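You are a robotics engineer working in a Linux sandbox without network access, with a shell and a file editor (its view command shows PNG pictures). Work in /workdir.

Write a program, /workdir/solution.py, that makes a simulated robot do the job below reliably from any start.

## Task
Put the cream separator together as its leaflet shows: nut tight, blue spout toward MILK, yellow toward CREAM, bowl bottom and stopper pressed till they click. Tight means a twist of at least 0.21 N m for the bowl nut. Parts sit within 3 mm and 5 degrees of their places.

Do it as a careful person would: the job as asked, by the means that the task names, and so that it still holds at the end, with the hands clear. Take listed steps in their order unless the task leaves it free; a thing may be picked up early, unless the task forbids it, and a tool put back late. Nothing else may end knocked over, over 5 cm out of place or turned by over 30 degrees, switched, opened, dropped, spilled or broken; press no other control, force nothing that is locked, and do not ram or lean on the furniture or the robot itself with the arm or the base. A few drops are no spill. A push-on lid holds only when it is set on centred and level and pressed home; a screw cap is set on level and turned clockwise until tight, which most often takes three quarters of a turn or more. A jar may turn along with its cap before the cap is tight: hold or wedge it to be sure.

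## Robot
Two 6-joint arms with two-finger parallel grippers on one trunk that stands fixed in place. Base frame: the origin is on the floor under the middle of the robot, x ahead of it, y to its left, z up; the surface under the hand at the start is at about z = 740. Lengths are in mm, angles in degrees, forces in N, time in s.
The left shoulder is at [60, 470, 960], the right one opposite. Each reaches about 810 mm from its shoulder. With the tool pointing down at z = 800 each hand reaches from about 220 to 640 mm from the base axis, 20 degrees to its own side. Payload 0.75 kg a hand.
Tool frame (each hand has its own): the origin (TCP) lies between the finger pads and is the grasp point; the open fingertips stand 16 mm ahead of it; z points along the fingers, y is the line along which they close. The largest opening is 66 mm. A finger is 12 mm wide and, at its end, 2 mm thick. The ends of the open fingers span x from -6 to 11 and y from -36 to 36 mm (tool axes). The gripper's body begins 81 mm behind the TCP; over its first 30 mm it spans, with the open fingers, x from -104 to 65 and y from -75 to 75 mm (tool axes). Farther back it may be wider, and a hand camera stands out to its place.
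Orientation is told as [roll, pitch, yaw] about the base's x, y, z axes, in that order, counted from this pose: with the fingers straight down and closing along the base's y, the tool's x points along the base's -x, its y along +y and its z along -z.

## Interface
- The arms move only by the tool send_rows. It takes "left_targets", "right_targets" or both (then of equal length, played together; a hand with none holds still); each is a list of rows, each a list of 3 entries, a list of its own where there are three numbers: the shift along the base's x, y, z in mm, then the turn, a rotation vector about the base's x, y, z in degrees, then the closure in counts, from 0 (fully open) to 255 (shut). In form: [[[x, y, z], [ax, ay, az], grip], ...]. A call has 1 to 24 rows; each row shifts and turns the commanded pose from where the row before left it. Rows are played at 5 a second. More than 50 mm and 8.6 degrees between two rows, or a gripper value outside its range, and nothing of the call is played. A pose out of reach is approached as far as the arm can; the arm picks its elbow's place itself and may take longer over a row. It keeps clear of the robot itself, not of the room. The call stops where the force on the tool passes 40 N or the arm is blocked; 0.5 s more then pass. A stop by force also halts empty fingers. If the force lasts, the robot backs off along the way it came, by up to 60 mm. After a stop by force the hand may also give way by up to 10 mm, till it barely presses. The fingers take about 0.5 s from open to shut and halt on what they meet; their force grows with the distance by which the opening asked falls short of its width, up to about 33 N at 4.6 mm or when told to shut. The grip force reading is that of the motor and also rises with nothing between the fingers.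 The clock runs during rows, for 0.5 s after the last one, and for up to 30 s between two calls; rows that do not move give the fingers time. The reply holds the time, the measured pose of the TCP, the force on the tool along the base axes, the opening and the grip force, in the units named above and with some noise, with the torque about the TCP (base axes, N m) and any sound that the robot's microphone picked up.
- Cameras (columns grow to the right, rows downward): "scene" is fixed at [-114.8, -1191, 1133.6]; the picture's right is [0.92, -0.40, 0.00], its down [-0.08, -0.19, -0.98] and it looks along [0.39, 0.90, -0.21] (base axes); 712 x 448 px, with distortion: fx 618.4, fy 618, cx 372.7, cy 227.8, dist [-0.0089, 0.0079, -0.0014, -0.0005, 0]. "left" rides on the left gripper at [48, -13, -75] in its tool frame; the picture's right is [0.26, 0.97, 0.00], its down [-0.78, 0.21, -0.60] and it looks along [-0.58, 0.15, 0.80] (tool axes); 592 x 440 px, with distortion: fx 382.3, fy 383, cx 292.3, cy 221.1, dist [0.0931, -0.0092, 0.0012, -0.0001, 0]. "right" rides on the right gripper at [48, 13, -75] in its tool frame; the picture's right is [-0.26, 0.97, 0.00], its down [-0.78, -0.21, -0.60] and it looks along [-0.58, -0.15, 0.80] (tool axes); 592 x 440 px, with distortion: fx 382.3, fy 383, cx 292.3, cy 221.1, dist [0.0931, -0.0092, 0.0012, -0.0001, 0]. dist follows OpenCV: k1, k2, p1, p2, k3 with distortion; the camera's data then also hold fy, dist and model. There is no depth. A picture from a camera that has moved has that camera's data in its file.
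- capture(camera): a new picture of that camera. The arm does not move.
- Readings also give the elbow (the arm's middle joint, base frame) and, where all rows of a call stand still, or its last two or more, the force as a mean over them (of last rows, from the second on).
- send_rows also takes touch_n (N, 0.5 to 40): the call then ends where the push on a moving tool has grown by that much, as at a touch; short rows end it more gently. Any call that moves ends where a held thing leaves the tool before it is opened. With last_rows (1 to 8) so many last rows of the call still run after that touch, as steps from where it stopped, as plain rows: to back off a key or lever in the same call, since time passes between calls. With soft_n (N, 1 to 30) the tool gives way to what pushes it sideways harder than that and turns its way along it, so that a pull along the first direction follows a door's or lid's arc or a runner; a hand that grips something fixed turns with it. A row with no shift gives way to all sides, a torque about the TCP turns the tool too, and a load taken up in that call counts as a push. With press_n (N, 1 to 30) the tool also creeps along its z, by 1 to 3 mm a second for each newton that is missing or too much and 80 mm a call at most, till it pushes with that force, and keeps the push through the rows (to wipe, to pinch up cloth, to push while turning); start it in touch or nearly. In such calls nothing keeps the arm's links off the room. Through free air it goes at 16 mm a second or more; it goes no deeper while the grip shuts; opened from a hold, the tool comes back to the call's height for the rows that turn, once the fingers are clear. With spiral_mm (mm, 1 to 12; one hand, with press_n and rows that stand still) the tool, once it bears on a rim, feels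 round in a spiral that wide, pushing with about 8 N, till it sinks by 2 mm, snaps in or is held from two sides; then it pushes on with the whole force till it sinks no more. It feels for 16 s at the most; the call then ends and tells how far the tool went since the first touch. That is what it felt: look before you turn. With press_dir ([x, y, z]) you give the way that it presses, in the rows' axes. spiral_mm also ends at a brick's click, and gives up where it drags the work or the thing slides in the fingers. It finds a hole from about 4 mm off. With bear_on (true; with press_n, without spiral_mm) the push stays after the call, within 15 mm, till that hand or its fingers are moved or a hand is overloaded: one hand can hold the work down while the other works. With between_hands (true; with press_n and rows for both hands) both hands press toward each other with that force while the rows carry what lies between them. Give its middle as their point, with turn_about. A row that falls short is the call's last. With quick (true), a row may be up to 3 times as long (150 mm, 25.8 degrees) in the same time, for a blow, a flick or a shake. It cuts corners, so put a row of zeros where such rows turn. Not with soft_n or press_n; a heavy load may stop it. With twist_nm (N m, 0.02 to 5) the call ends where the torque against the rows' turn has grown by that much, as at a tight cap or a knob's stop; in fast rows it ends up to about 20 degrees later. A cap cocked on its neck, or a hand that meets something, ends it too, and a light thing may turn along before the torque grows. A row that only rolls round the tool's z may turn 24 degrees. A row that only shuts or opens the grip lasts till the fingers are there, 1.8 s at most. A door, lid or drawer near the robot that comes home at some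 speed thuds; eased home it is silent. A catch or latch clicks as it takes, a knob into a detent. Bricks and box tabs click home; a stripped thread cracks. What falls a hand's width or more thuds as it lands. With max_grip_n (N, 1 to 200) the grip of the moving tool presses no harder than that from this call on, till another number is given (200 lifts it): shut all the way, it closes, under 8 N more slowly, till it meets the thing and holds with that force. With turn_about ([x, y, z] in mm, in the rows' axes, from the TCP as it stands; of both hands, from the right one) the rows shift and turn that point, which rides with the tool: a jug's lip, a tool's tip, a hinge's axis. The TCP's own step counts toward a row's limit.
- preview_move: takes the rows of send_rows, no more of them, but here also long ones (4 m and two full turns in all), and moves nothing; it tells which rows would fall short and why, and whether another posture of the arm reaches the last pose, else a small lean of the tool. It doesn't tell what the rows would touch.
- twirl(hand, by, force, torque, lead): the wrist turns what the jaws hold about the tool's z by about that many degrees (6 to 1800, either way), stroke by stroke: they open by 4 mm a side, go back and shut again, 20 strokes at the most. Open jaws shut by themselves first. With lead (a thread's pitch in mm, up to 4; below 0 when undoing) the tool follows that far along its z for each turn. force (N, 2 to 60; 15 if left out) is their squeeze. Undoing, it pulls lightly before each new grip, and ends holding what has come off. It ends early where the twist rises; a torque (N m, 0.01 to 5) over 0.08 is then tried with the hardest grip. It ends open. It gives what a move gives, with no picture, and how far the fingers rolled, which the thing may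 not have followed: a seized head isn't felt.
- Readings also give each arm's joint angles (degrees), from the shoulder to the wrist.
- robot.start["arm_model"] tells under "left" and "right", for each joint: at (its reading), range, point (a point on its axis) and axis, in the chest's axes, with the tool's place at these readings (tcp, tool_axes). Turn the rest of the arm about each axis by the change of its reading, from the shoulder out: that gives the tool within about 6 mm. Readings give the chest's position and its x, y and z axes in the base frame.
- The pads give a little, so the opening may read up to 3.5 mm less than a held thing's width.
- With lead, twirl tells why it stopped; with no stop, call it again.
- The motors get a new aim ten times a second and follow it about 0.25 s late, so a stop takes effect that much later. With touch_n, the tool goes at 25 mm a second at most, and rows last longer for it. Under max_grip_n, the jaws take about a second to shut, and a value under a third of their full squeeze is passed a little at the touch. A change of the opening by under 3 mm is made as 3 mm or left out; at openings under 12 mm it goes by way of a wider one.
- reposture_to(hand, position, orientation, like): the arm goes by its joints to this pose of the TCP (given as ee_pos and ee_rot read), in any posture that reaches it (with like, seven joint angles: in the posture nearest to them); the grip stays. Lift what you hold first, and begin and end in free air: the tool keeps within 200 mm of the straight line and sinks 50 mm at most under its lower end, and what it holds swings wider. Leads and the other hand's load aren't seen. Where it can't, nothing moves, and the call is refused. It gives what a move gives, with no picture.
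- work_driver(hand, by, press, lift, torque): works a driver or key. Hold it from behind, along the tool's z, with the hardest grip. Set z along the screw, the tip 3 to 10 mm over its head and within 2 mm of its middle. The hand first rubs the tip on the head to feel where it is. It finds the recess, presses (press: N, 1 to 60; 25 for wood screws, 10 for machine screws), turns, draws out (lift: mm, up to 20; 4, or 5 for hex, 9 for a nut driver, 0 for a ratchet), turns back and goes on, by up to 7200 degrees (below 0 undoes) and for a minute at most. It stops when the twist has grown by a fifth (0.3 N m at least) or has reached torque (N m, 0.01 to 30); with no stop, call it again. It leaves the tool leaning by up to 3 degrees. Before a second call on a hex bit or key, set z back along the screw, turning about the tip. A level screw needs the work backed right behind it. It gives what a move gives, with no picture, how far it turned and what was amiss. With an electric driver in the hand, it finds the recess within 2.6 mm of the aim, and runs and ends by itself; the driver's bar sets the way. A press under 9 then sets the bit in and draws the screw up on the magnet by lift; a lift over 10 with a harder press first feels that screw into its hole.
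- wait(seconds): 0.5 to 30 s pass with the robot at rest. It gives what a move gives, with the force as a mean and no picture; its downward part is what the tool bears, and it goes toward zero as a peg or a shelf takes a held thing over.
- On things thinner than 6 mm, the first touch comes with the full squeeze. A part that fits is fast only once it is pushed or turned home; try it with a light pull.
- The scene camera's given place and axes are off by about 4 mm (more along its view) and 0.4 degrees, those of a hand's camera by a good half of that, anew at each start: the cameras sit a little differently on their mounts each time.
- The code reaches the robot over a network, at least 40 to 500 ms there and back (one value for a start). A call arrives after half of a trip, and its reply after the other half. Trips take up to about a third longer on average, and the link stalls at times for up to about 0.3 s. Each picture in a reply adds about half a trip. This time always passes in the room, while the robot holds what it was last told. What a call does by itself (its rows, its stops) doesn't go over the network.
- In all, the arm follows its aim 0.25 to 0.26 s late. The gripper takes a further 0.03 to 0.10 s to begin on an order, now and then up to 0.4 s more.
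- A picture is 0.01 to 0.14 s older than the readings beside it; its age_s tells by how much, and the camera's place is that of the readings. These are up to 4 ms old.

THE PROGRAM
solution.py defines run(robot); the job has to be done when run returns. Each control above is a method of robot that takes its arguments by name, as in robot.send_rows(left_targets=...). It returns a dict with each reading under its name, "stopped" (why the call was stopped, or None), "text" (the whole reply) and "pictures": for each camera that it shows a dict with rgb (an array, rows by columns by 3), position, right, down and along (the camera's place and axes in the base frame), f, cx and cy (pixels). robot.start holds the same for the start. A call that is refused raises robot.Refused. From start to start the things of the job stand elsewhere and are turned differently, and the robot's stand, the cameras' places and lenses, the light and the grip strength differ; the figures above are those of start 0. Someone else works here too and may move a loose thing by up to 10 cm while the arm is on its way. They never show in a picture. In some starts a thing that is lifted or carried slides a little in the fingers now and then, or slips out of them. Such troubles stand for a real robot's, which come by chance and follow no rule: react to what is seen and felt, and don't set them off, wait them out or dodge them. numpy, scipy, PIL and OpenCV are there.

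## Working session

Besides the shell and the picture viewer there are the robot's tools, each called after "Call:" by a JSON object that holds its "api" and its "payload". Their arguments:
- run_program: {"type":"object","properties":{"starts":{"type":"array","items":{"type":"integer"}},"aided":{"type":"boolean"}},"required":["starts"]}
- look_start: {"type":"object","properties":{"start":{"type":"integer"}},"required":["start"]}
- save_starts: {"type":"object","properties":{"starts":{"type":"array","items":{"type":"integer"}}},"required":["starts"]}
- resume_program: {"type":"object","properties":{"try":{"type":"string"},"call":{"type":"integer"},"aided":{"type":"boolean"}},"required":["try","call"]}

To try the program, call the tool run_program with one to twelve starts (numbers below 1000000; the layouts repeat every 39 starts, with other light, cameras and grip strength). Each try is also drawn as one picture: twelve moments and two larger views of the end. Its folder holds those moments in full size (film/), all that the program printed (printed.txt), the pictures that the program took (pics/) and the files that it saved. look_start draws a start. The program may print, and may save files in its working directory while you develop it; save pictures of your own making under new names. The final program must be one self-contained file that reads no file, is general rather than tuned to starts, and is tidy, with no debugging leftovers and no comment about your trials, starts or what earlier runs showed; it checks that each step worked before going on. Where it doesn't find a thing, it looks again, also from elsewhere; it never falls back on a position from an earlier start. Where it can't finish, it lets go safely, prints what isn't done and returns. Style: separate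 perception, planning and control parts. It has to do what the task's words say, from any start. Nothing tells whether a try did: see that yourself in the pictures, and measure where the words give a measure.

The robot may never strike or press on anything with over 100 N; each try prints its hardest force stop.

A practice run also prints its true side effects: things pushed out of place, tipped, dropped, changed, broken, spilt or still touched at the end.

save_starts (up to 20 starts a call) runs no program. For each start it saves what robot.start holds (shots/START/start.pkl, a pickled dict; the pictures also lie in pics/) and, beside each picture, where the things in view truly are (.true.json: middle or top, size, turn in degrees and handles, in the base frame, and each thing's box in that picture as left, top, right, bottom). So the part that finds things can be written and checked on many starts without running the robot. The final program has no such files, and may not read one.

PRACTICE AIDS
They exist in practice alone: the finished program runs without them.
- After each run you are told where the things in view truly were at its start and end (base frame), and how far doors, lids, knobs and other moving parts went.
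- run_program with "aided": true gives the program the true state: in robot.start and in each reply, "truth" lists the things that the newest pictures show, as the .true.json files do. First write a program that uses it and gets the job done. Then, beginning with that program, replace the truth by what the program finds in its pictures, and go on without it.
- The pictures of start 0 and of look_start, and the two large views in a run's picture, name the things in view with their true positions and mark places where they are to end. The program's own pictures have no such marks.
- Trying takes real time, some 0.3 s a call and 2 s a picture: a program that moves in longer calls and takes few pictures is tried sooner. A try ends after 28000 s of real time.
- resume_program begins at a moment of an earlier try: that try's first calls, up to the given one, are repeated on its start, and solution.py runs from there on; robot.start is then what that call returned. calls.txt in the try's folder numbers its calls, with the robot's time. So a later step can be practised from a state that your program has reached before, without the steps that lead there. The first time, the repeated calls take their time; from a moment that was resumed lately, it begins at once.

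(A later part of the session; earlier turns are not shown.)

```bash
cd /workdir; cat src/10_geometry.py src/15_shapes.py
```

```text
import itertools
from contextlib import suppress
from dataclasses import dataclass
from functools import cache, cached_property

import cv2
import numpy as np
from scipy import fft, ndimage, special
from scipy.sparse.csgraph import dijkstra
from scipy.spatial.transform import Rotation

DEG = np.pi / 180
UP = np.array([0.0, 0.0, 1.0])
TABLE = 740.0
HANDS = ("right", "left")


class Trouble(Exception):
    """A step did not work out; the text says what was seen or felt."""


# ======================================================================================
# Geometry: poses are 4 x 4 matrices in mm, angles are radians
# ======================================================================================

def unit(v):
    return v / np.maximum(np.linalg.norm(v, axis=-1, keepdims=True), 1e-12)


def turn(axis, angle):
    """Rotation about coordinate axis 0, 1 or 2; the angle may be an array."""
    angle = np.asarray(angle, float)
    i, j = (axis + 1) % 3, (axis + 2) % 3
    m = np.zeros(angle.shape + (4, 4))
    m[..., axis, axis] = m[..., 3, 3] = 1
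    m[..., i, i] = m[..., j, j] = np.cos(angle)
    m[..., j, i] = np.sin(angle)
    m[..., i, j] = -m[..., j, i]
    return m


def pose(position=(0, 0, 0), rotation=None):
    m = np.eye(4)
    m[:3, 3] = position
    if rotation is not None:
        m[:3, :3] = rotation[:3, :3]
    return m


def shift(x=0.0, y=0.0, z=0.0):
    return pose((x, y, z))


def from_rotvec(v):
    return Rotation.from_rotvec(v).as_matrix()


def to_rotvec(m):
    return Rotation.from_matrix(m[..., :3, :3]).as_rotvec()


def small_pose(twist):
    return pose(twist[:3], from_rotvec(twist[3:]))


def inverse(m):
    return np.linalg.inv(m)


def apply(m, points):
    return points @ np.swapaxes(m[..., :3, :3], -1, -2) + (m[:3, 3] if m.ndim == 2 else m[..., None, :3, 3])


def nudged(m, twist):
    """The pose shifted, and turned about its own origin, along the outer axes; the twist may be a stack."""
    twist = np.asarray(twist, float)
    moved = np.tile(m, twist.shape[:-1] + (1, 1))
    moved[..., :3, :3] = from_rotvec(twist[..., 3:]) @ m[:3, :3]
    moved[..., :3, 3] += twist[..., :3]
    return moved


def twist_grid(x=0, y=0, z=0, about_x=0, about_y=0, about_z=0):
    """All twists that combine the given values."""
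    return np.stack(np.meshgrid(x, y, z, about_x, about_y, about_z), axis=-1).reshape(-1, 6).astype(float)


def spread(across, up, tilt, spin=0.001):
    """The size of a twist's six parts, from mm and degrees."""
    return np.array([across, across, up, tilt * DEG, tilt * DEG, spin * DEG])


def steps(reach, step):
    return np.arange(-round(reach / step), round(reach / step) + 1) * step


def difference(a, b):
    """The twist that nudges b onto a."""
    return np.r_[a[:3, 3] - b[:3, 3], to_rotvec(a[:3, :3] @ b[:3, :3].T)]


def aimed(m, axis):
    """The pose turned the shortest way so that its z lies along the axis."""
    normal = np.cross(m[:3, 2], axis)
    angle = np.arctan2(np.linalg.norm(normal), m[:3, 2] @ axis)
    return nudged(m, np.r_[0, 0, 0, unit(normal) * angle])


def about(m, angle):
    """The move that turns things about a pose's z; the angle may be an array."""
    return m @ turn(2, angle) @ inverse(m)


def lean(m):
    return np.arccos(np.clip(m[2, 2], -1, 1))


def heading(v):
    return np.arctan2(v[1], v[0])


def wrap(angle):
    return (angle + np.pi) % (2 * np.pi) - np.pi


def orthonormal(m):
    u, _, v = np.linalg.svd(m)
    return u @ v


def circle_points(radius, z, count=24):
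    angles = np.linspace(0, 2 * np.pi, count, endpoint=False)
    return np.c_[radius * np.cos(angles), radius * np.sin(angles), np.full(count, z)]


def pointing_down(yaw=0.0, tilt=0.0):
    """A hand that faces along yaw, with its fingers tilted from straight down towards that side."""
    return turn(2, yaw) @ turn(1, np.pi - tilt)


# ======================================================================================
# Arm model
# ======================================================================================

FINGERTIPS = shift(4.0, 0.0, 16.0)


class ArmModel:
    """Kinematics of one arm: as its motors read it, and corrected by what its camera has seen.

    The hand frame has the tool's axes and its origin midway between the fingertips' ends. The errors are:
    shift (3) and tilt (2) of the arm's foot, joint zeros (6), sag of three joints, and the hand's seat (6).
    """

    SPREAD = np.r_[8, 8, 6, np.array([0.6, 0.6, 0.7, 1, 1, 2.5, 2.5, 2.5, 0.3, 0.3, 0.3]) * DEG,
                   0.7, 0.7, 0.7, np.full(3, 0.3 * DEG)]
    SAGGING = [1, 2, 4]

    def __init__(self, description, chest):
        points = np.array(description["point"]) + chest
        upper = points[3] - points[1]
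        self.shoulder = points[1]
        self.upper = np.linalg.norm(upper)
        self.fore = np.linalg.norm(points[5] - points[3])
        self.tool = np.linalg.norm(description["tcp"] + chest - points[5])
        ahead = unit((points[5] - points[1]) * [1, 1, 0])
        self.crank = np.arctan2(upper @ ahead, upper[2]) - description["at"][1] * DEG
        self.limits = np.delete(np.array(description["range"]), 2, axis=0) * DEG
        self.errors = np.zeros(len(self.SPREAD))

    def frames(self, q):
        """The frames of the six joints and of the tool, as read."""
        waist = pose(self.shoulder) @ turn(2, q[..., 0])
        shoulder = waist @ turn(1, q[..., 1])
        upper = shift(self.upper * np.sin(self.crank), 0, self.upper * np.cos(self.crank))
        elbow = shoulder @ upper @ turn(1, q[..., 2])
        forearm = elbow @ shift(z=self.fore) @ turn(2, q[..., 3])
        wrist = forearm @ turn(1, q[..., 4])
        flange = wrist @ turn(2, q[..., 5])
        return waist, shoulder, elbow, forearm, wrist, flange, flange @ shift(z=self.tool)

    def read_pose(self, q):
        return self.frames(q)[-1]

    def read_joints(self, tool):
        """Joint angles for tool poses, with the elbow up and the wrist bent down; NaN out of reach."""
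        wrist = tool[..., :3, 3] - self.tool * tool[..., :3, 2] - self.shoulder
        out, span = np.hypot(wrist[..., 0], wrist[..., 1]), np.linalg.norm(wrist, axis=-1)
        slope = np.arctan2(out, wrist[..., 2])
        with np.errstate(invalid="ignore"):
            upper = slope - np.arccos((span ** 2 + self.upper ** 2 - self.fore ** 2) / (2 * span * self.upper))
            fore = slope + np.arccos((span ** 2 + self.fore ** 2 - self.upper ** 2) / (2 * span * self.fore))
        waist = np.arctan2(wrist[..., 1], wrist[..., 0])
        m = turn(1, -fore) @ turn(2, -waist) @ tool
        return np.stack([waist, upper - self.crank, fore - upper + self.crank,
                         np.arctan2(m[..., 1, 2], m[..., 0, 2]), np.arccos(np.clip(m[..., 2, 2], -1, 1)),
                         np.arctan2(m[..., 2, 1], -m[..., 2, 0])], axis=-1)

    def loads(self, q):
        """Gravity's torque on shoulder, elbow and wrist, each as a share of about its largest."""
        upper, fore = np.sin(q[..., 1] + self.crank), q[..., 1] + q[..., 2]
        hand = np.sin(fore) * np.cos(q[..., 4]) + np.cos(fore) * np.sin(q[..., 4]) * np.cos(q[..., 3])
        return np.stack([upper + 0.65 * np.sin(fore) + 0.15 * hand, np.sin(fore) + 0.25 * hand, hand], axis=-1)

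    def _slack(self, q):
        slack = np.zeros(q.shape) + self.errors[5:11]
        slack[..., self.SAGGING] += self.errors[11:14] * self.loads(q)
        return slack

    def _ends(self):
        foot = pose(self.shoulder) @ small_pose(np.r_[self.errors[:5], 0]) @ pose(-self.shoulder)
        return foot, FINGERTIPS @ small_pose(self.errors[14:])

    def hand_pose(self, q):
        """Where the hand truly is at these readings."""
        foot, seat = self._ends()
        return foot @ self.read_pose(q + self._slack(q)) @ seat

    def joints(self, hand):
        """The readings at which the hand is truly at these poses."""
        foot, seat = self._ends()
        q = self.read_joints(inverse(foot) @ hand @ inverse(seat))
        return q - self._slack(q)

    def joint_twists(self, q):
        """Per joint: the motion of the point at the base frame's origin, and the turn, per radian."""
        frames = self.frames(q)
        axes = np.stack([f[..., :3, k] for f, k in zip(frames, (2, 1, 1, 2, 1, 2))], axis=-2)
        points = np.stack([f[..., :3, 3] for f in frames[:6]], axis=-2)
        return np.concatenate([np.cross(points, axes), axes], axis=-1)

    def jacobian(self, q, point):
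        twists = self.joint_twists(q)
        return np.c_[twists[:, :3] + np.cross(twists[:, 3:], point), twists[:, 3:]].T

    def error_twists(self, q):
        """The same for each of the model's errors, for a stack of postures."""
        joints, hand = self.joint_twists(q + self._slack(q)), self.hand_pose(q)
        twists = np.zeros((len(q), len(self.errors), 6))
        twists[:, :3, :3] = np.eye(3)
        twists[:, 3:5] = np.c_[np.cross(self.shoulder, np.eye(3)[:2]), np.eye(3)[:2]]
        twists[:, 5:11] = joints
        twists[:, 11:14] = joints[:, self.SAGGING] * self.loads(q)[..., None]
        axes = np.swapaxes(hand[:, :3, :3], 1, 2)
        twists[:, 14:17, :3] = axes
        twists[:, 17:] = np.concatenate([np.cross(hand[:, None, :3, 3], axes), axes], axis=-1)
        return twists

    def room(self, q):
        """The least angle left to a joint's end, to the stretched elbow or to the straight wrist."""
        low, high = self.limits.T.copy()
        low[2], low[4] = self.crank + 8 * DEG, 8 * DEG
        return np.nan_to_num(np.minimum(q - low, high - q).min(axis=-1), nan=-1.0)


# ======================================================================================
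# The parts' shapes
# ======================================================================================

class Box:
    """A box with rounded edges, between two corners in a frame. It stands out from something along its x."""

    def __init__(self, frame, low, high, rounding=0.0):
        self.pose = frame @ pose(np.add(low, high) / 2)
        self.core, self.rounding = np.subtract(high, low) / 2 - rounding, rounding
        self.points = apply(self.pose, twist_grid(steps(1, 0.5), (-1, 1), (-1, 1))[:, :3] * (self.core + rounding))

    def distance(self, points):
        beyond = np.abs(apply(inverse(self.pose), points)) - self.core
        return np.linalg.norm(np.maximum(beyond, 0), axis=-1) + np.minimum(beyond.max(axis=-1), 0) - self.rounding

    def silhouette(self, eye):
        """The lines that bound the box as the eye sees it, without those at its root."""
        eye = apply(inverse(self.pose), eye)
        for axis, side in itertools.product(np.eye(3), (1, -1)):
            normal = side * np.cross(axis, eye)
            normal = side * unit(np.cross(axis, eye - np.sign(normal) * self.core))
            middle = np.sign(normal) * self.core + self.rounding * normal
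            if normal[0] >= 0:
                yield apply(self.pose, np.array([middle - axis * self.core, middle + axis * self.core]))


class Shape:
    """A body of revolution about z, with boxes that stand out from it, or just a set of straight edges.

    The outline runs (radius, height) up the inside and down the outside. Soft corners show no edge in a picture.
    """

    CELL, MARGIN = 0.25, 40.0

    def __init__(self, outline=(), soft=(), boxes=(), edges=()):
        self.outline = np.array(list(outline) + list(outline[:1]), float).reshape(-1, 2)
        self.rims = [corner for corner in outline if corner[0] > 0 and corner not in soft]
        self.boxes, self.edges = list(boxes), np.array(edges, float)
        corners = list(outline) + [(np.hypot(x, y), z) for box in boxes for x, y, z in box.points]
        self.radius, self.height = np.max(corners + [(0, 0)], axis=0)
        self.girth = self.outline[:, 0].max(initial=0)

    def hides(self, points, eye):
        """Whether the round body lies between each point and the eye."""
        ray = unit(eye - points)
        start, run = self.outline[:-1], np.diff(self.outline, axis=0)
        flat = run[:, 1] == 0
        aa, ab, bb = ((u[:, :2] * v[:, :2]).sum(1, keepdims=True)
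                      for u, v in ((ray, ray), (ray, points), (points, points)))
        slope = run[:, 0] / np.where(flat, 1, run[:, 1])
        radius, growth = start[:, 0] + slope * (points[:, 2:] - start[:, 1]), slope * ray[:, 2:]
        a, b, c = aa - growth ** 2, ab - radius * growth, bb - radius ** 2
        with np.errstate(all="ignore"):
            t = (start[:, 1] - points[:, 2:]) / ray[:, 2:]
            share = (np.sqrt(aa * t * t + 2 * ab * t + bb) - start[:, 0]) / run[:, 0]
            hit = flat & (t > 0.6) & (share > 0) & (share < 1)
            root = np.sqrt(b * b - a * c)
            for t in ((root - b) / a, (-root - b) / a):
                share = (points[:, 2:] + t * ray[:, 2:] - start[:, 1]) / run[:, 1]
                hit |= ~flat & (t > 0.6) & (share > 0) & (share < 1) & (root > 0.5 * np.abs(a))
        return hit.any(axis=1)

    def contour(self, eye, step, rims=True, boxes=True):
        """Points and directions, about a step apart, of the edges that show from the eye."""
        points, directions = [np.zeros((0, 3))], [np.zeros((0, 3))]
        lines = list(self.edges) + [line for box in self.boxes if boxes for line in box.silhouette(eye)]
        if rims:
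            for r, z in self.rims:
                angles = np.linspace(0, 2 * np.pi, max(12, int(2 * np.pi * r / step)), endpoint=False)
                points.append(np.c_[r * np.cos(angles), r * np.sin(angles), np.full(len(angles), z)])
                directions.append(np.c_[-np.sin(angles), np.cos(angles), 0 * angles])
            for (r0, z0), (r1, z1) in zip(self.outline, self.outline[1:]):
                if z0 - z1 > 2:
                    grazing = (r0 + (r1 - r0) * (eye[2] - z0) / (z1 - z0)) / max(np.hypot(*eye[:2]), 1e-6)
                    if abs(grazing) < 1:
                        lines += [apply(turn(2, heading(eye) + side * np.arccos(grazing)),
                                        np.array([[r0, 0, z0], [r1, 0, z1]])) for side in (-1, 1)]
        for a, b in lines:
            count = int(np.linalg.norm(b - a) / step) + 1
            points.append(a + (np.arange(count)[:, None] + 0.5) / count * (b - a))
            directions.append(np.tile(unit(b - a), (count, 1)))
        points, directions = np.vstack(points), np.vstack(directions)
        seen = ~self.hides(points, eye)
        return points[seen], directions[seen]

    def distance(self, points):
        """How far points are from the body; below zero inside it."""
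        nearest = np.full(points.shape[:-1], np.inf)
        if len(self.outline):
            place = np.stack([np.hypot(points[..., 0], points[..., 1]), points[..., 2] + self.MARGIN])
            cells = np.clip(np.rint(place / self.CELL).astype(int).T, 0, np.array(self._field.shape) - 1).T
            nearest = self._field[cells[0], cells[1]] + np.abs(place - cells * self.CELL).max(axis=0)
        return np.min([nearest] + [box.distance(points) for box in self.boxes], axis=0)

    @cached_property
    def points(self):
        """Points along the round body's rims."""
        return np.vstack([circle_points(r, z, int(8 + r / 3)) for r, z in self.outline[:-1]])

    @cached_property
    def _field(self):
        solid = np.zeros((int((self.radius + self.MARGIN) / self.CELL),
                          int((self.height + 2 * self.MARGIN) / self.CELL)), np.uint8)
        cv2.fillPoly(solid, [np.rint((self.outline[:, ::-1] + [self.MARGIN, 0]) / self.CELL).astype(np.int32)], 1)
        return self.CELL * (ndimage.distance_transform_edt(1 - solid) - ndimage.distance_transform_edt(solid))


def spout_shape(height):
    return Shape([(51.5, height - 11), (45.8, height - 11), (45.8, height), (49.1, height), (50.1, height - 7),
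                  (54.9, height - 7), (54.9, 0), (51.5, 0)],
                 boxes=[Box(shift(102, 0, height - 29.8) @ turn(1, 8 * DEG), (-49, -11, -9), (0, 11, 9), 2.7)])


SHAPES = {
    "base": Shape([(0, 83), (3, 83), (5.7, 78.8), (5.7, 68.9), (11.9, 68.9), (11.9, 66), (48, 66), (50.1, 61.7),
                   (50.1, 57.9), (55.9, 57.9), (55.9, 51.9), (49.9, 51.9), (49.9, 8), (59.9, 8), (59.9, 0), (0, 0)],
                  soft=[(50.1, 61.7)], boxes=[Box(turn(2, a), (59, -12, 0), (78, 12, 6), 0.8) for a in (0, np.pi)]),
    "bottom": Shape([(0, 92), (4.9, 92), (5.8, 89), (5.8, 76.2), (8, 76.2), (9.9, 72), (9.9, 35), (13.5, 35),
                     (13.5, 19), (35.8, 19), (37.7, 16), (37.7, 8), (43, 8), (43, 0), (0, 0)]),
    "ring": Shape([(38.3, 0), (38.3, 4.8), (43.4, 4.8), (43.4, 0)]),
    "disc": Shape([(10.4, 14), (10.4, 22), (13.5, 22), (13.5, 14), (17, 14), (32.9, 0), (30.8, 0)]),
    "hood": Shape([(10.6, 57), (10.6, 65), (18, 65), (18, 54.3), (41.9, 33.9), (41.9, 0), (38.6, 0), (38.6, 31)]),
    "nut": Shape([(6.1, 0), (6.1, 14), (15.8, 14), (15.8, 0)]),
    "blue": spout_shape(65),
    "yellow": spout_shape(53),
    "chamber": Shape([(4.7, 0), (4.7, 12.9), (25.4, 12.9), (25.4, 39), (27.1, 39), (28.5, 12.9), (55, 12.9), (55, 0)]),
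    "float": Shape([(0, 24), (5.9, 24), (5.9, 9.7), (22, 9.7), (22, 0), (0, 0)]),
    "can": Shape([(6.4, 0), (6.4, 26.5), (8.9, 29.8), (11, 29.8), (11, 15.8), (39.9, 15.8), (62.4, 41), (62.4, 78),
                  (64.9, 78), (64.9, 42.9), (42.6, 15.4), (34.1, 11), (34.1, 0)],
                 soft=[(62.4, 41), (64.9, 42.9), (42.6, 15.4)]),
    "stopper": Shape([(0, 88), (7.8, 88), (9.2, 86.5), (9.2, 68), (4, 68), (4, 19), (10.7, 19), (10.7, 15.7),
                      (6, 15.7), (6, 3), (4.5, 0), (0, 0)], soft=[(9.2, 86.5), (6, 3)]),
    "holder": Shape([(6.6, 0), (6.6, 22), (24, 22), (24, 0)]),
    "leaflet": Shape(boxes=[Box(turn(1, 26.6 * DEG), (-7, -215, 0), (150, 215, 300))]),
    "rest": Shape([(0, 8), (60, 8), (60, 0), (0, 0)]),
}


def finger_shape(opening):
    """The fingers' edges that stand out against the background, in the hand frame."""
    edges = np.array([[(5.4, 2.9, -1.5), (11.8, 15.9, -32.7)], [(2.9, 0, 0), (-4.1, -0.1, -0.3)],
                      [(-5.7, 0.2, -3), (-24.5, 5.4, -55)]]) + [0, opening / 2, 0]
    return Shape(edges=[edge * [1, side, 1] for side in (-1, 1) for edge in edges])


def finger_corners(opening):
    """For each finger, the corners of its tip and of its root, in the hand frame."""
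    tip = [(-4.6, 0, 0), (4.6, 0, 0), (4.6, 2, 0), (-4.6, 2, 0)]
    root = [(-26.7, 6, -61), (18.6, 5, -66), (18.6, 29.8, -66), (-26.7, 25, -61)]
    return np.array([(np.array([tip, root]) + [0, opening / 2, 0]) * [1, side, 1] for side in (-1, 1)])
```

```bash
cd /workdir; cat src/20_pictures.py
```

```text
# ======================================================================================
# Perception: one picture
# ======================================================================================

def camera_pose(data):
    return pose(data["position"], orthonormal(np.array([data["right"], data["down"], data["along"]]).T))


def sample(image, pixels):
    """The image's values at places between its pixels."""
    flat = np.nan_to_num(pixels.reshape(-1, 2)).astype(np.float32)
    sheet = np.resize(flat, (len(flat) // 1024 + 1, 1024, 2))
    values = cv2.remap(image, sheet, None, cv2.INTER_LINEAR, borderMode=cv2.BORDER_CONSTANT)
    return values.reshape(-1, *image.shape[2:])[:len(flat)].reshape(*pixels.shape[:-1], *image.shape[2:])


def grain(tone, usable, blur):
    """Per pixel: how clear an edge is there, up to 1, times the cosine and sine of twice its normal's angle."""
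    dx, dy = cv2.Sobel(tone, -1, 1, 0) / 8, cv2.Sobel(tone, -1, 0, 1) / 8
    tensor = np.dstack([(dx * dx - dy * dy).sum(2), 2 * (dx * dy).sum(2)])
    tensor *= (usable / (np.linalg.norm(tensor, axis=2) + 25))[..., None]
    return cv2.GaussianBlur(tensor, (0, 0), blur)


def peaks(score, least, count):
    """The columns and rows of an image's highest peaks."""
    rows, columns = np.nonzero((score == cv2.dilate(score, np.ones((15, 15)))) & (score > least))
    return np.c_[columns, rows][np.argsort(-score[rows, columns])[:count]]


def grown_ellipse(points, normals, arc, pixel):
    """An ellipse through an arc of edge points and all others that go on from it.

    Returns the map that takes it to the unit circle, and those points' indices; or None.
    """
    for tolerance in (0.6, 2.5, 2.5, 2.5, 2.5, 1.2, 1.2):
        middle, sizes, angle = cv2.fitEllipseAMS((points[arc, :2] / pixel).astype(np.float32))
        if not 10 < min(sizes) <= max(sizes) < min(600, 5 * min(sizes)):
            return None
        frame = (shift(*middle) @ turn(2, angle * DEG))[:2, [0, 1, 3]] * [sizes[0] / 2, sizes[1] / 2, 1]
        to_circle = inverse(np.vstack([frame * pixel, UP]))
        slope = points @ to_circle.T * [1, 1, -1] @ to_circle
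        across = slope[:, 0] + 1j * slope[:, 1]
        off = np.abs((slope * points).sum(axis=1) / across) / (2 * pixel)
        near = np.flatnonzero((off < tolerance) & (np.abs((across / normals).imag) < 0.25 * np.abs(across)))
        if np.isin(arc, near).mean() < 0.5:
            return None
        arc = near
    return to_circle, arc


class Camera:
    """A hand camera: its lens, its place as the robot tells it, and its true place in the hand frame."""

    def __init__(self, model, data, tool):
        self.model = model
        self.focal, self.centre = np.array([data["f"], data["fy"]]), np.array([data["cx"], data["cy"]])
        self.distortion = data["dist"]
        self.told = inverse(tool) @ camera_pose(data)
        self.mount = inverse(FINGERTIPS) @ self.told

    def pixels(self, points):
        """Where points of the camera's frame show in the picture."""
        k1, k2, p1, p2, _ = self.distortion
        depth = np.maximum(points[..., 2], 1.0)
        x, y = points[..., 0] / depth, points[..., 1] / depth
        r = np.minimum(x * x + y * y, 3)
        k = 1 + k1 * r + k2 * r * r
        return np.stack([x * k + 2 * p1 * x * y + p2 * (r + 2 * x * x),
                         y * k + 2 * p2 * x * y + p1 * (r + 2 * y * y)], axis=-1) * self.focal + self.centre

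    def rays(self, pixels):
        """The points at depth 1 that show at these pixels."""
        lens = np.c_[np.eye(3, 2) * self.focal, [*self.centre, 1]]
        flat = cv2.undistortPoints(np.array(pixels, float), lens, np.array(self.distortion))[:, 0]
        return np.c_[flat, np.ones(len(flat))]

    def find_mount(self, pictures):
        """Sets the camera's place by the fingers, in the mean of pictures that were taken with one opening."""
        mean = Picture(self, np.mean([p.rgb for p in pictures], axis=0), pictures[0].q, None)
        hand, fingers = self.model.hand_pose(mean.q), finger_shape(pictures[0].opening)
        found = mean.fit(fingers, hand, spread(3, 3, 0.3, 0.3), twist_grid(*[steps(13, 1)] * 3))
        if found is None or found.support < 0.5:
            raise Trouble("a hand camera doesn't show its fingers")
        self.mount = inverse(found.relative)


@dataclass
class Sighting:
    """A shape's pose as one picture shows it, with the weight of that along the base frame's axes."""
    camera: Camera
    q: np.ndarray
    relative: np.ndarray
    weight: np.ndarray
    support: float
    share: float
    colour: np.ndarray = None

    @property
    def in_hand(self):
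        return self.camera.mount @ self.relative

    @property
    def pose(self):
        return self.camera.model.hand_pose(self.q) @ self.in_hand


class Picture:
    def __init__(self, camera, rgb, q, opening):
        self.camera, self.rgb, self.q, self.opening = camera, rgb.astype(np.float32), q, opening
        self.tone = cv2.GaussianBlur(16 * np.sqrt(self.rgb + 8), (0, 0), 0.7)

    @classmethod
    def read(cls, camera, data, opening):
        q = camera.model.read_joints(camera_pose(data) @ inverse(camera.told))
        return cls(camera, data["rgb"], q, opening)

    @property
    def eye(self):
        return self.camera.model.hand_pose(self.q) @ self.camera.mount

    @cached_property
    def usable(self):
        """1 where neither the fingers nor the picture's border are."""
        mask = np.ones(self.rgb.shape[:2], np.uint8)
        if self.opening is not None:
            for tip, root in apply(inverse(self.camera.mount), finger_corners(self.opening)):
                corners = np.concatenate([tip + (root - tip) * s for s in np.linspace(0, 1, 12)])
                pixels = self.camera.pixels(corners[corners[:, 2] > 8])
                cv2.fillConvexPoly(mask, cv2.convexHull(np.rint(pixels).astype(np.int32)), 0)
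        return cv2.erode(mask, np.ones((7, 7)), borderValue=0).astype(np.float32)

    @cached_property
    def grain(self):
        return grain(self.tone, self.usable, 1.2)

    @cached_property
    def dullness(self):
        """Near 1 where the picture is dark and colourless."""
        red, _, blue = cv2.split(cv2.GaussianBlur(self.rgb, (0, 0), 1.5))
        dark = np.clip((190 - red - 2 * np.abs(red - blue)) / 70, 0, 1)
        return dark * np.clip(6 * blue / (red + 1) - 1.6, 0, 1) * self.usable

    @cached_property
    def cones(self):
        """The cones from the eye, as quadrics in the camera's frame, along which edges run for much of a turn."""
        dx, dy = (cv2.Sobel(self.tone, -1, *order).astype(np.int16) for order in ((1, 0), (0, 1)))
        edges = cv2.Canny(dx, dy, 14, 32, L2gradient=True) * (self.usable > 0)
        index = np.cumsum(edges > 0).reshape(edges.shape) - 1
        rays = self.camera.rays(np.argwhere(edges)[:, ::-1])
        normals = np.exp(0.5j * np.angle(self.grain[edges > 0] @ [1, 1j]))
        chains = [index[chain[:, 0, 1], chain[:, 0, 0]]
                  for chain in cv2.findContours(edges, cv2.RETR_LIST, cv2.CHAIN_APPROX_NONE)[0]]
        arcs = [chain[first:first + count] for count in (200, 140, 100, 70, 50) for chain in chains
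                for first in range(0, len(chain) - count, count // 3)]
        free, cones = np.ones(len(rays), bool), []
        for arc in arcs:
            bent = abs(np.mean(normals[arc] ** 2)) < 0.8
            if bent and free[arc].mean() > 0.4 and (found := grown_ellipse(rays, normals, arc, 1 / self.camera.focal[0])):
                to_circle, arc = found
                free[arc] = False
                if len(np.unique(heading(to_circle @ rays[arc].T) // (5 * DEG))) > 21:
                    cones.append(to_circle.T * [1, 1, -1] @ to_circle)
        return cones

    def pixels(self, points):
        return self.camera.pixels(apply(inverse(self.eye), points))

    def shows(self, points, others=()):
        """Which points are in the picture and not behind a finger or one of the other things."""
        eye = self.eye[:3, 3]
        seen = sample(self.usable, self.pixels(points)) > 0.5
        for other in others:
            if seen.any():
                local = inverse(other.pose)
                seen[seen] = ~other.shape.hides(apply(local, points[seen]), apply(local, eye))
        return seen

    def _trace(self, points, directions, relative):
        """Pixels and edge normals of a contour, for one or many poses in the camera's frame."""
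        pixels = self.camera.pixels(apply(relative, points))
        along = unit(self.camera.pixels(apply(relative, points + 0.2 * directions)) - pixels)
        return pixels, along[..., ::-1] * [1, -1]

    def agreement(self, points, directions, poses):
        """For each pose, how well the picture's edges run along the contour."""
        if len(poses) > 500:
            return np.concatenate([self.agreement(points, directions, half) for half in np.array_split(poses, 2)])
        pixels, normals = self._trace(points, directions, inverse(self.eye) @ poses)
        field = sample(self.grain, pixels)
        x, y = normals[..., 0], normals[..., 1]
        return (field[..., 0] * (x * x - y * y) + field[..., 1] * 2 * x * y).sum(axis=-1) / max(len(points), 1)

    def _edges(self, pixels, normals, window):
        """The offset along each normal, and the clearness, of the best edge within the window."""
        offsets = np.arange(-window - 1, window + 1.01, 0.5)
        line, along = pixels[:, None] + offsets[:, None] * normals[:, None], normals[:, None, ::-1] * [1, -1]
        left, middle, right = (sample(self.tone, line + k * along) for k in (-1, 0, 1))
        profile = (left + middle + right) / 3
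        slope = np.linalg.norm(profile[:, 2:] - profile[:, :-2], axis=2)
        before, here, after = slope[:, :-2], slope[:, 1:-1], slope[:, 2:]
        sideways = np.linalg.norm(right - left, axis=2)[:, 2:-2] / 2
        clear = ((here >= after) & (here > before)) * here ** 2 / (here ** 2 + 4 * sideways ** 2 + 36)
        best = np.arange(len(pixels)), (clear * np.exp(-2 * (offsets[2:-2] / window) ** 2)).argmax(axis=1)
        peak = 0.25 * (before - after)[best] / np.minimum((before - 2 * here + after)[best], -1e-6)
        return offsets[2:-2][best[1]] + np.clip(peak, -0.5, 0.5), clear[best]

    def contour(self, shape, at, spacing, others=None, **which):
        """The shape's contour with points some pixels apart, and the share of it that the picture shows."""
        eye = apply(inverse(at), self.eye[:3, 3])
        step = spacing * np.linalg.norm(eye - [0, 0, shape.height / 2]) / self.camera.focal[0]
        points, directions = shape.contour(eye, step, **which)
        seen = self.shows(apply(at, points), others or ())
        share = seen.sum() / max(len(seen), 1)
        return (points, directions, share) if others is None else (points[seen], directions[seen], share)

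    def fit(self, shape, guess, spread, tries=None, others=(), **which):
        """Lays a shape's contour on the picture's edges, from the best of the tried twists of the guess.

        The spread says how far the truth may be from that. Returns None where too little is in view.
        """
        if tries is not None:
            points, directions, _ = self.contour(shape, guess, 9, **which)
            poses = nudged(guess, tries)
            guess = poses[self.agreement(points, directions, poses).argmax()]
        at, eye = guess, self.eye
        prior = np.diag(1 / np.square(spread))
        for windows in ((4, 4, 3), (3, 2.5, 2.5)):
            points, directions, share = self.contour(shape, at, 3, others, **which)
            if len(points) < 12:
                return None
            for window in windows:
                relative = inverse(eye) @ at
                pixels, normals = self._trace(points, directions, relative)
                offsets, clear = self._edges(pixels, normals, window)
                seen = apply(relative, points)
                scaled = normals * self.camera.focal / seen[:, 2:]
                push = np.c_[scaled, -(scaled * seen[:, :2]).sum(1) / seen[:, 2]] @ eye[:3, :3].T
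                rows = np.c_[push, np.cross(points @ at[:3, :3].T, push)]
                trust = clear / (1 + (offsets / (0.22 * window)) ** 2)
                weight = rows.T @ (trust[:, None] * rows)
                pull = rows.T @ (trust * offsets) - prior @ difference(at, guess)
                at = nudged(at, np.linalg.solve(weight + prior, pull))
        support = float(np.mean(clear / (1 + (offsets / 0.9) ** 4)))
        return Sighting(self.camera, self.q, inverse(eye) @ at, weight, support, share)

    def turn_scores(self, shape, at, angles, others=()):
        """For each turn of the pose about its axis, how clearly the picture shows the shape's boxes there."""
        scores = []
        for sector in np.array_split(angles, int(np.ptp(angles) / (15 * DEG)) + 1):
            points, directions, _ = self.contour(shape, at @ turn(2, sector.mean()), 3, others, rims=False)
            scores.append(self.agreement(points, directions, at @ turn(2, sector)) * min(len(points) / 30, 1))
        return np.concatenate(scores)

    def turned_to_fit(self, shape, at, reach=50 * DEG):
        """The pose, turned about its axis by up to reach to where the shape's boxes show; None if they don't."""
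        angles = steps(reach, 0.25 * DEG)
        scores = self.turn_scores(shape, at, angles)
        return at @ turn(2, angles[scores.argmax()]) if scores.max() > np.median(scores) + 0.22 else None

    def colour(self, points, others=()):
        """The median colour at those of the points that the picture shows, or None."""
        points = points[self.shows(points, others)]
        return np.median(sample(self.rgb, self.pixels(points)), axis=0) if len(points) > 2 else None


class Plan:
    """A picture redrawn as its camera would see it if it looked straight down: level circles are round in it."""

    SIZE = 448

    def __init__(self, picture):
        eye = picture.eye
        self.eye, self.height = eye[:3, 3], eye[2, 3] - TABLE
        self.cell = self.height / 260
        middle = self.eye[:2] + eye[:2, 2] * self.height / max(-eye[2, 2], 0.5)
        self.corner = middle - self.cell * self.SIZE / 2
        self.cells = np.dstack(np.meshgrid(*[np.arange(self.SIZE)] * 2)).astype(np.float32)
        self.pixels = picture.pixels(np.dstack([self.corner + self.cell * self.cells, np.full([self.SIZE] * 2, TABLE)]))
        field = grain(sample(picture.tone, self.pixels), sample(picture.usable, self.pixels), 0.8)
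        across, down = np.meshgrid(*[2 * np.pi * fft.fftfreq(self.SIZE)] * 2)
        self.wave = np.hypot(across, down).astype(np.float32)
        self.spectrum = (fft.fft2(field[..., 0] + 1j * field[..., 1])
                         * np.exp(-2j * np.arctan2(down, across))).astype(np.complex64)

    def at_height(self, image, z):
        """An image of the plan, sampled where the points at height z above the table's cells show."""
        eye, scale = (self.eye[:2] - self.corner) / self.cell, self.height / (self.height - z)
        return sample(image, eye + (self.cells - eye) * scale)

    def circle(self, radius, z):
        """For each cell: how well the edges run along a circle at that height above it."""
        phase = np.arange(0, 4.5, 0.002) * radius * self.height / (self.height - z) / self.cell
        kernel = special.jv(2, phase).astype(np.float32)[np.rint(self.wave / 0.002).astype(int)]
        return self.at_height(np.ascontiguousarray(-fft.ifft2(self.spectrum * kernel).real), z)

    def peaks(self, score, least, count):
        """The places of a score's highest peaks."""
        return self.corner + self.cell * peaks(score, least, count)
```

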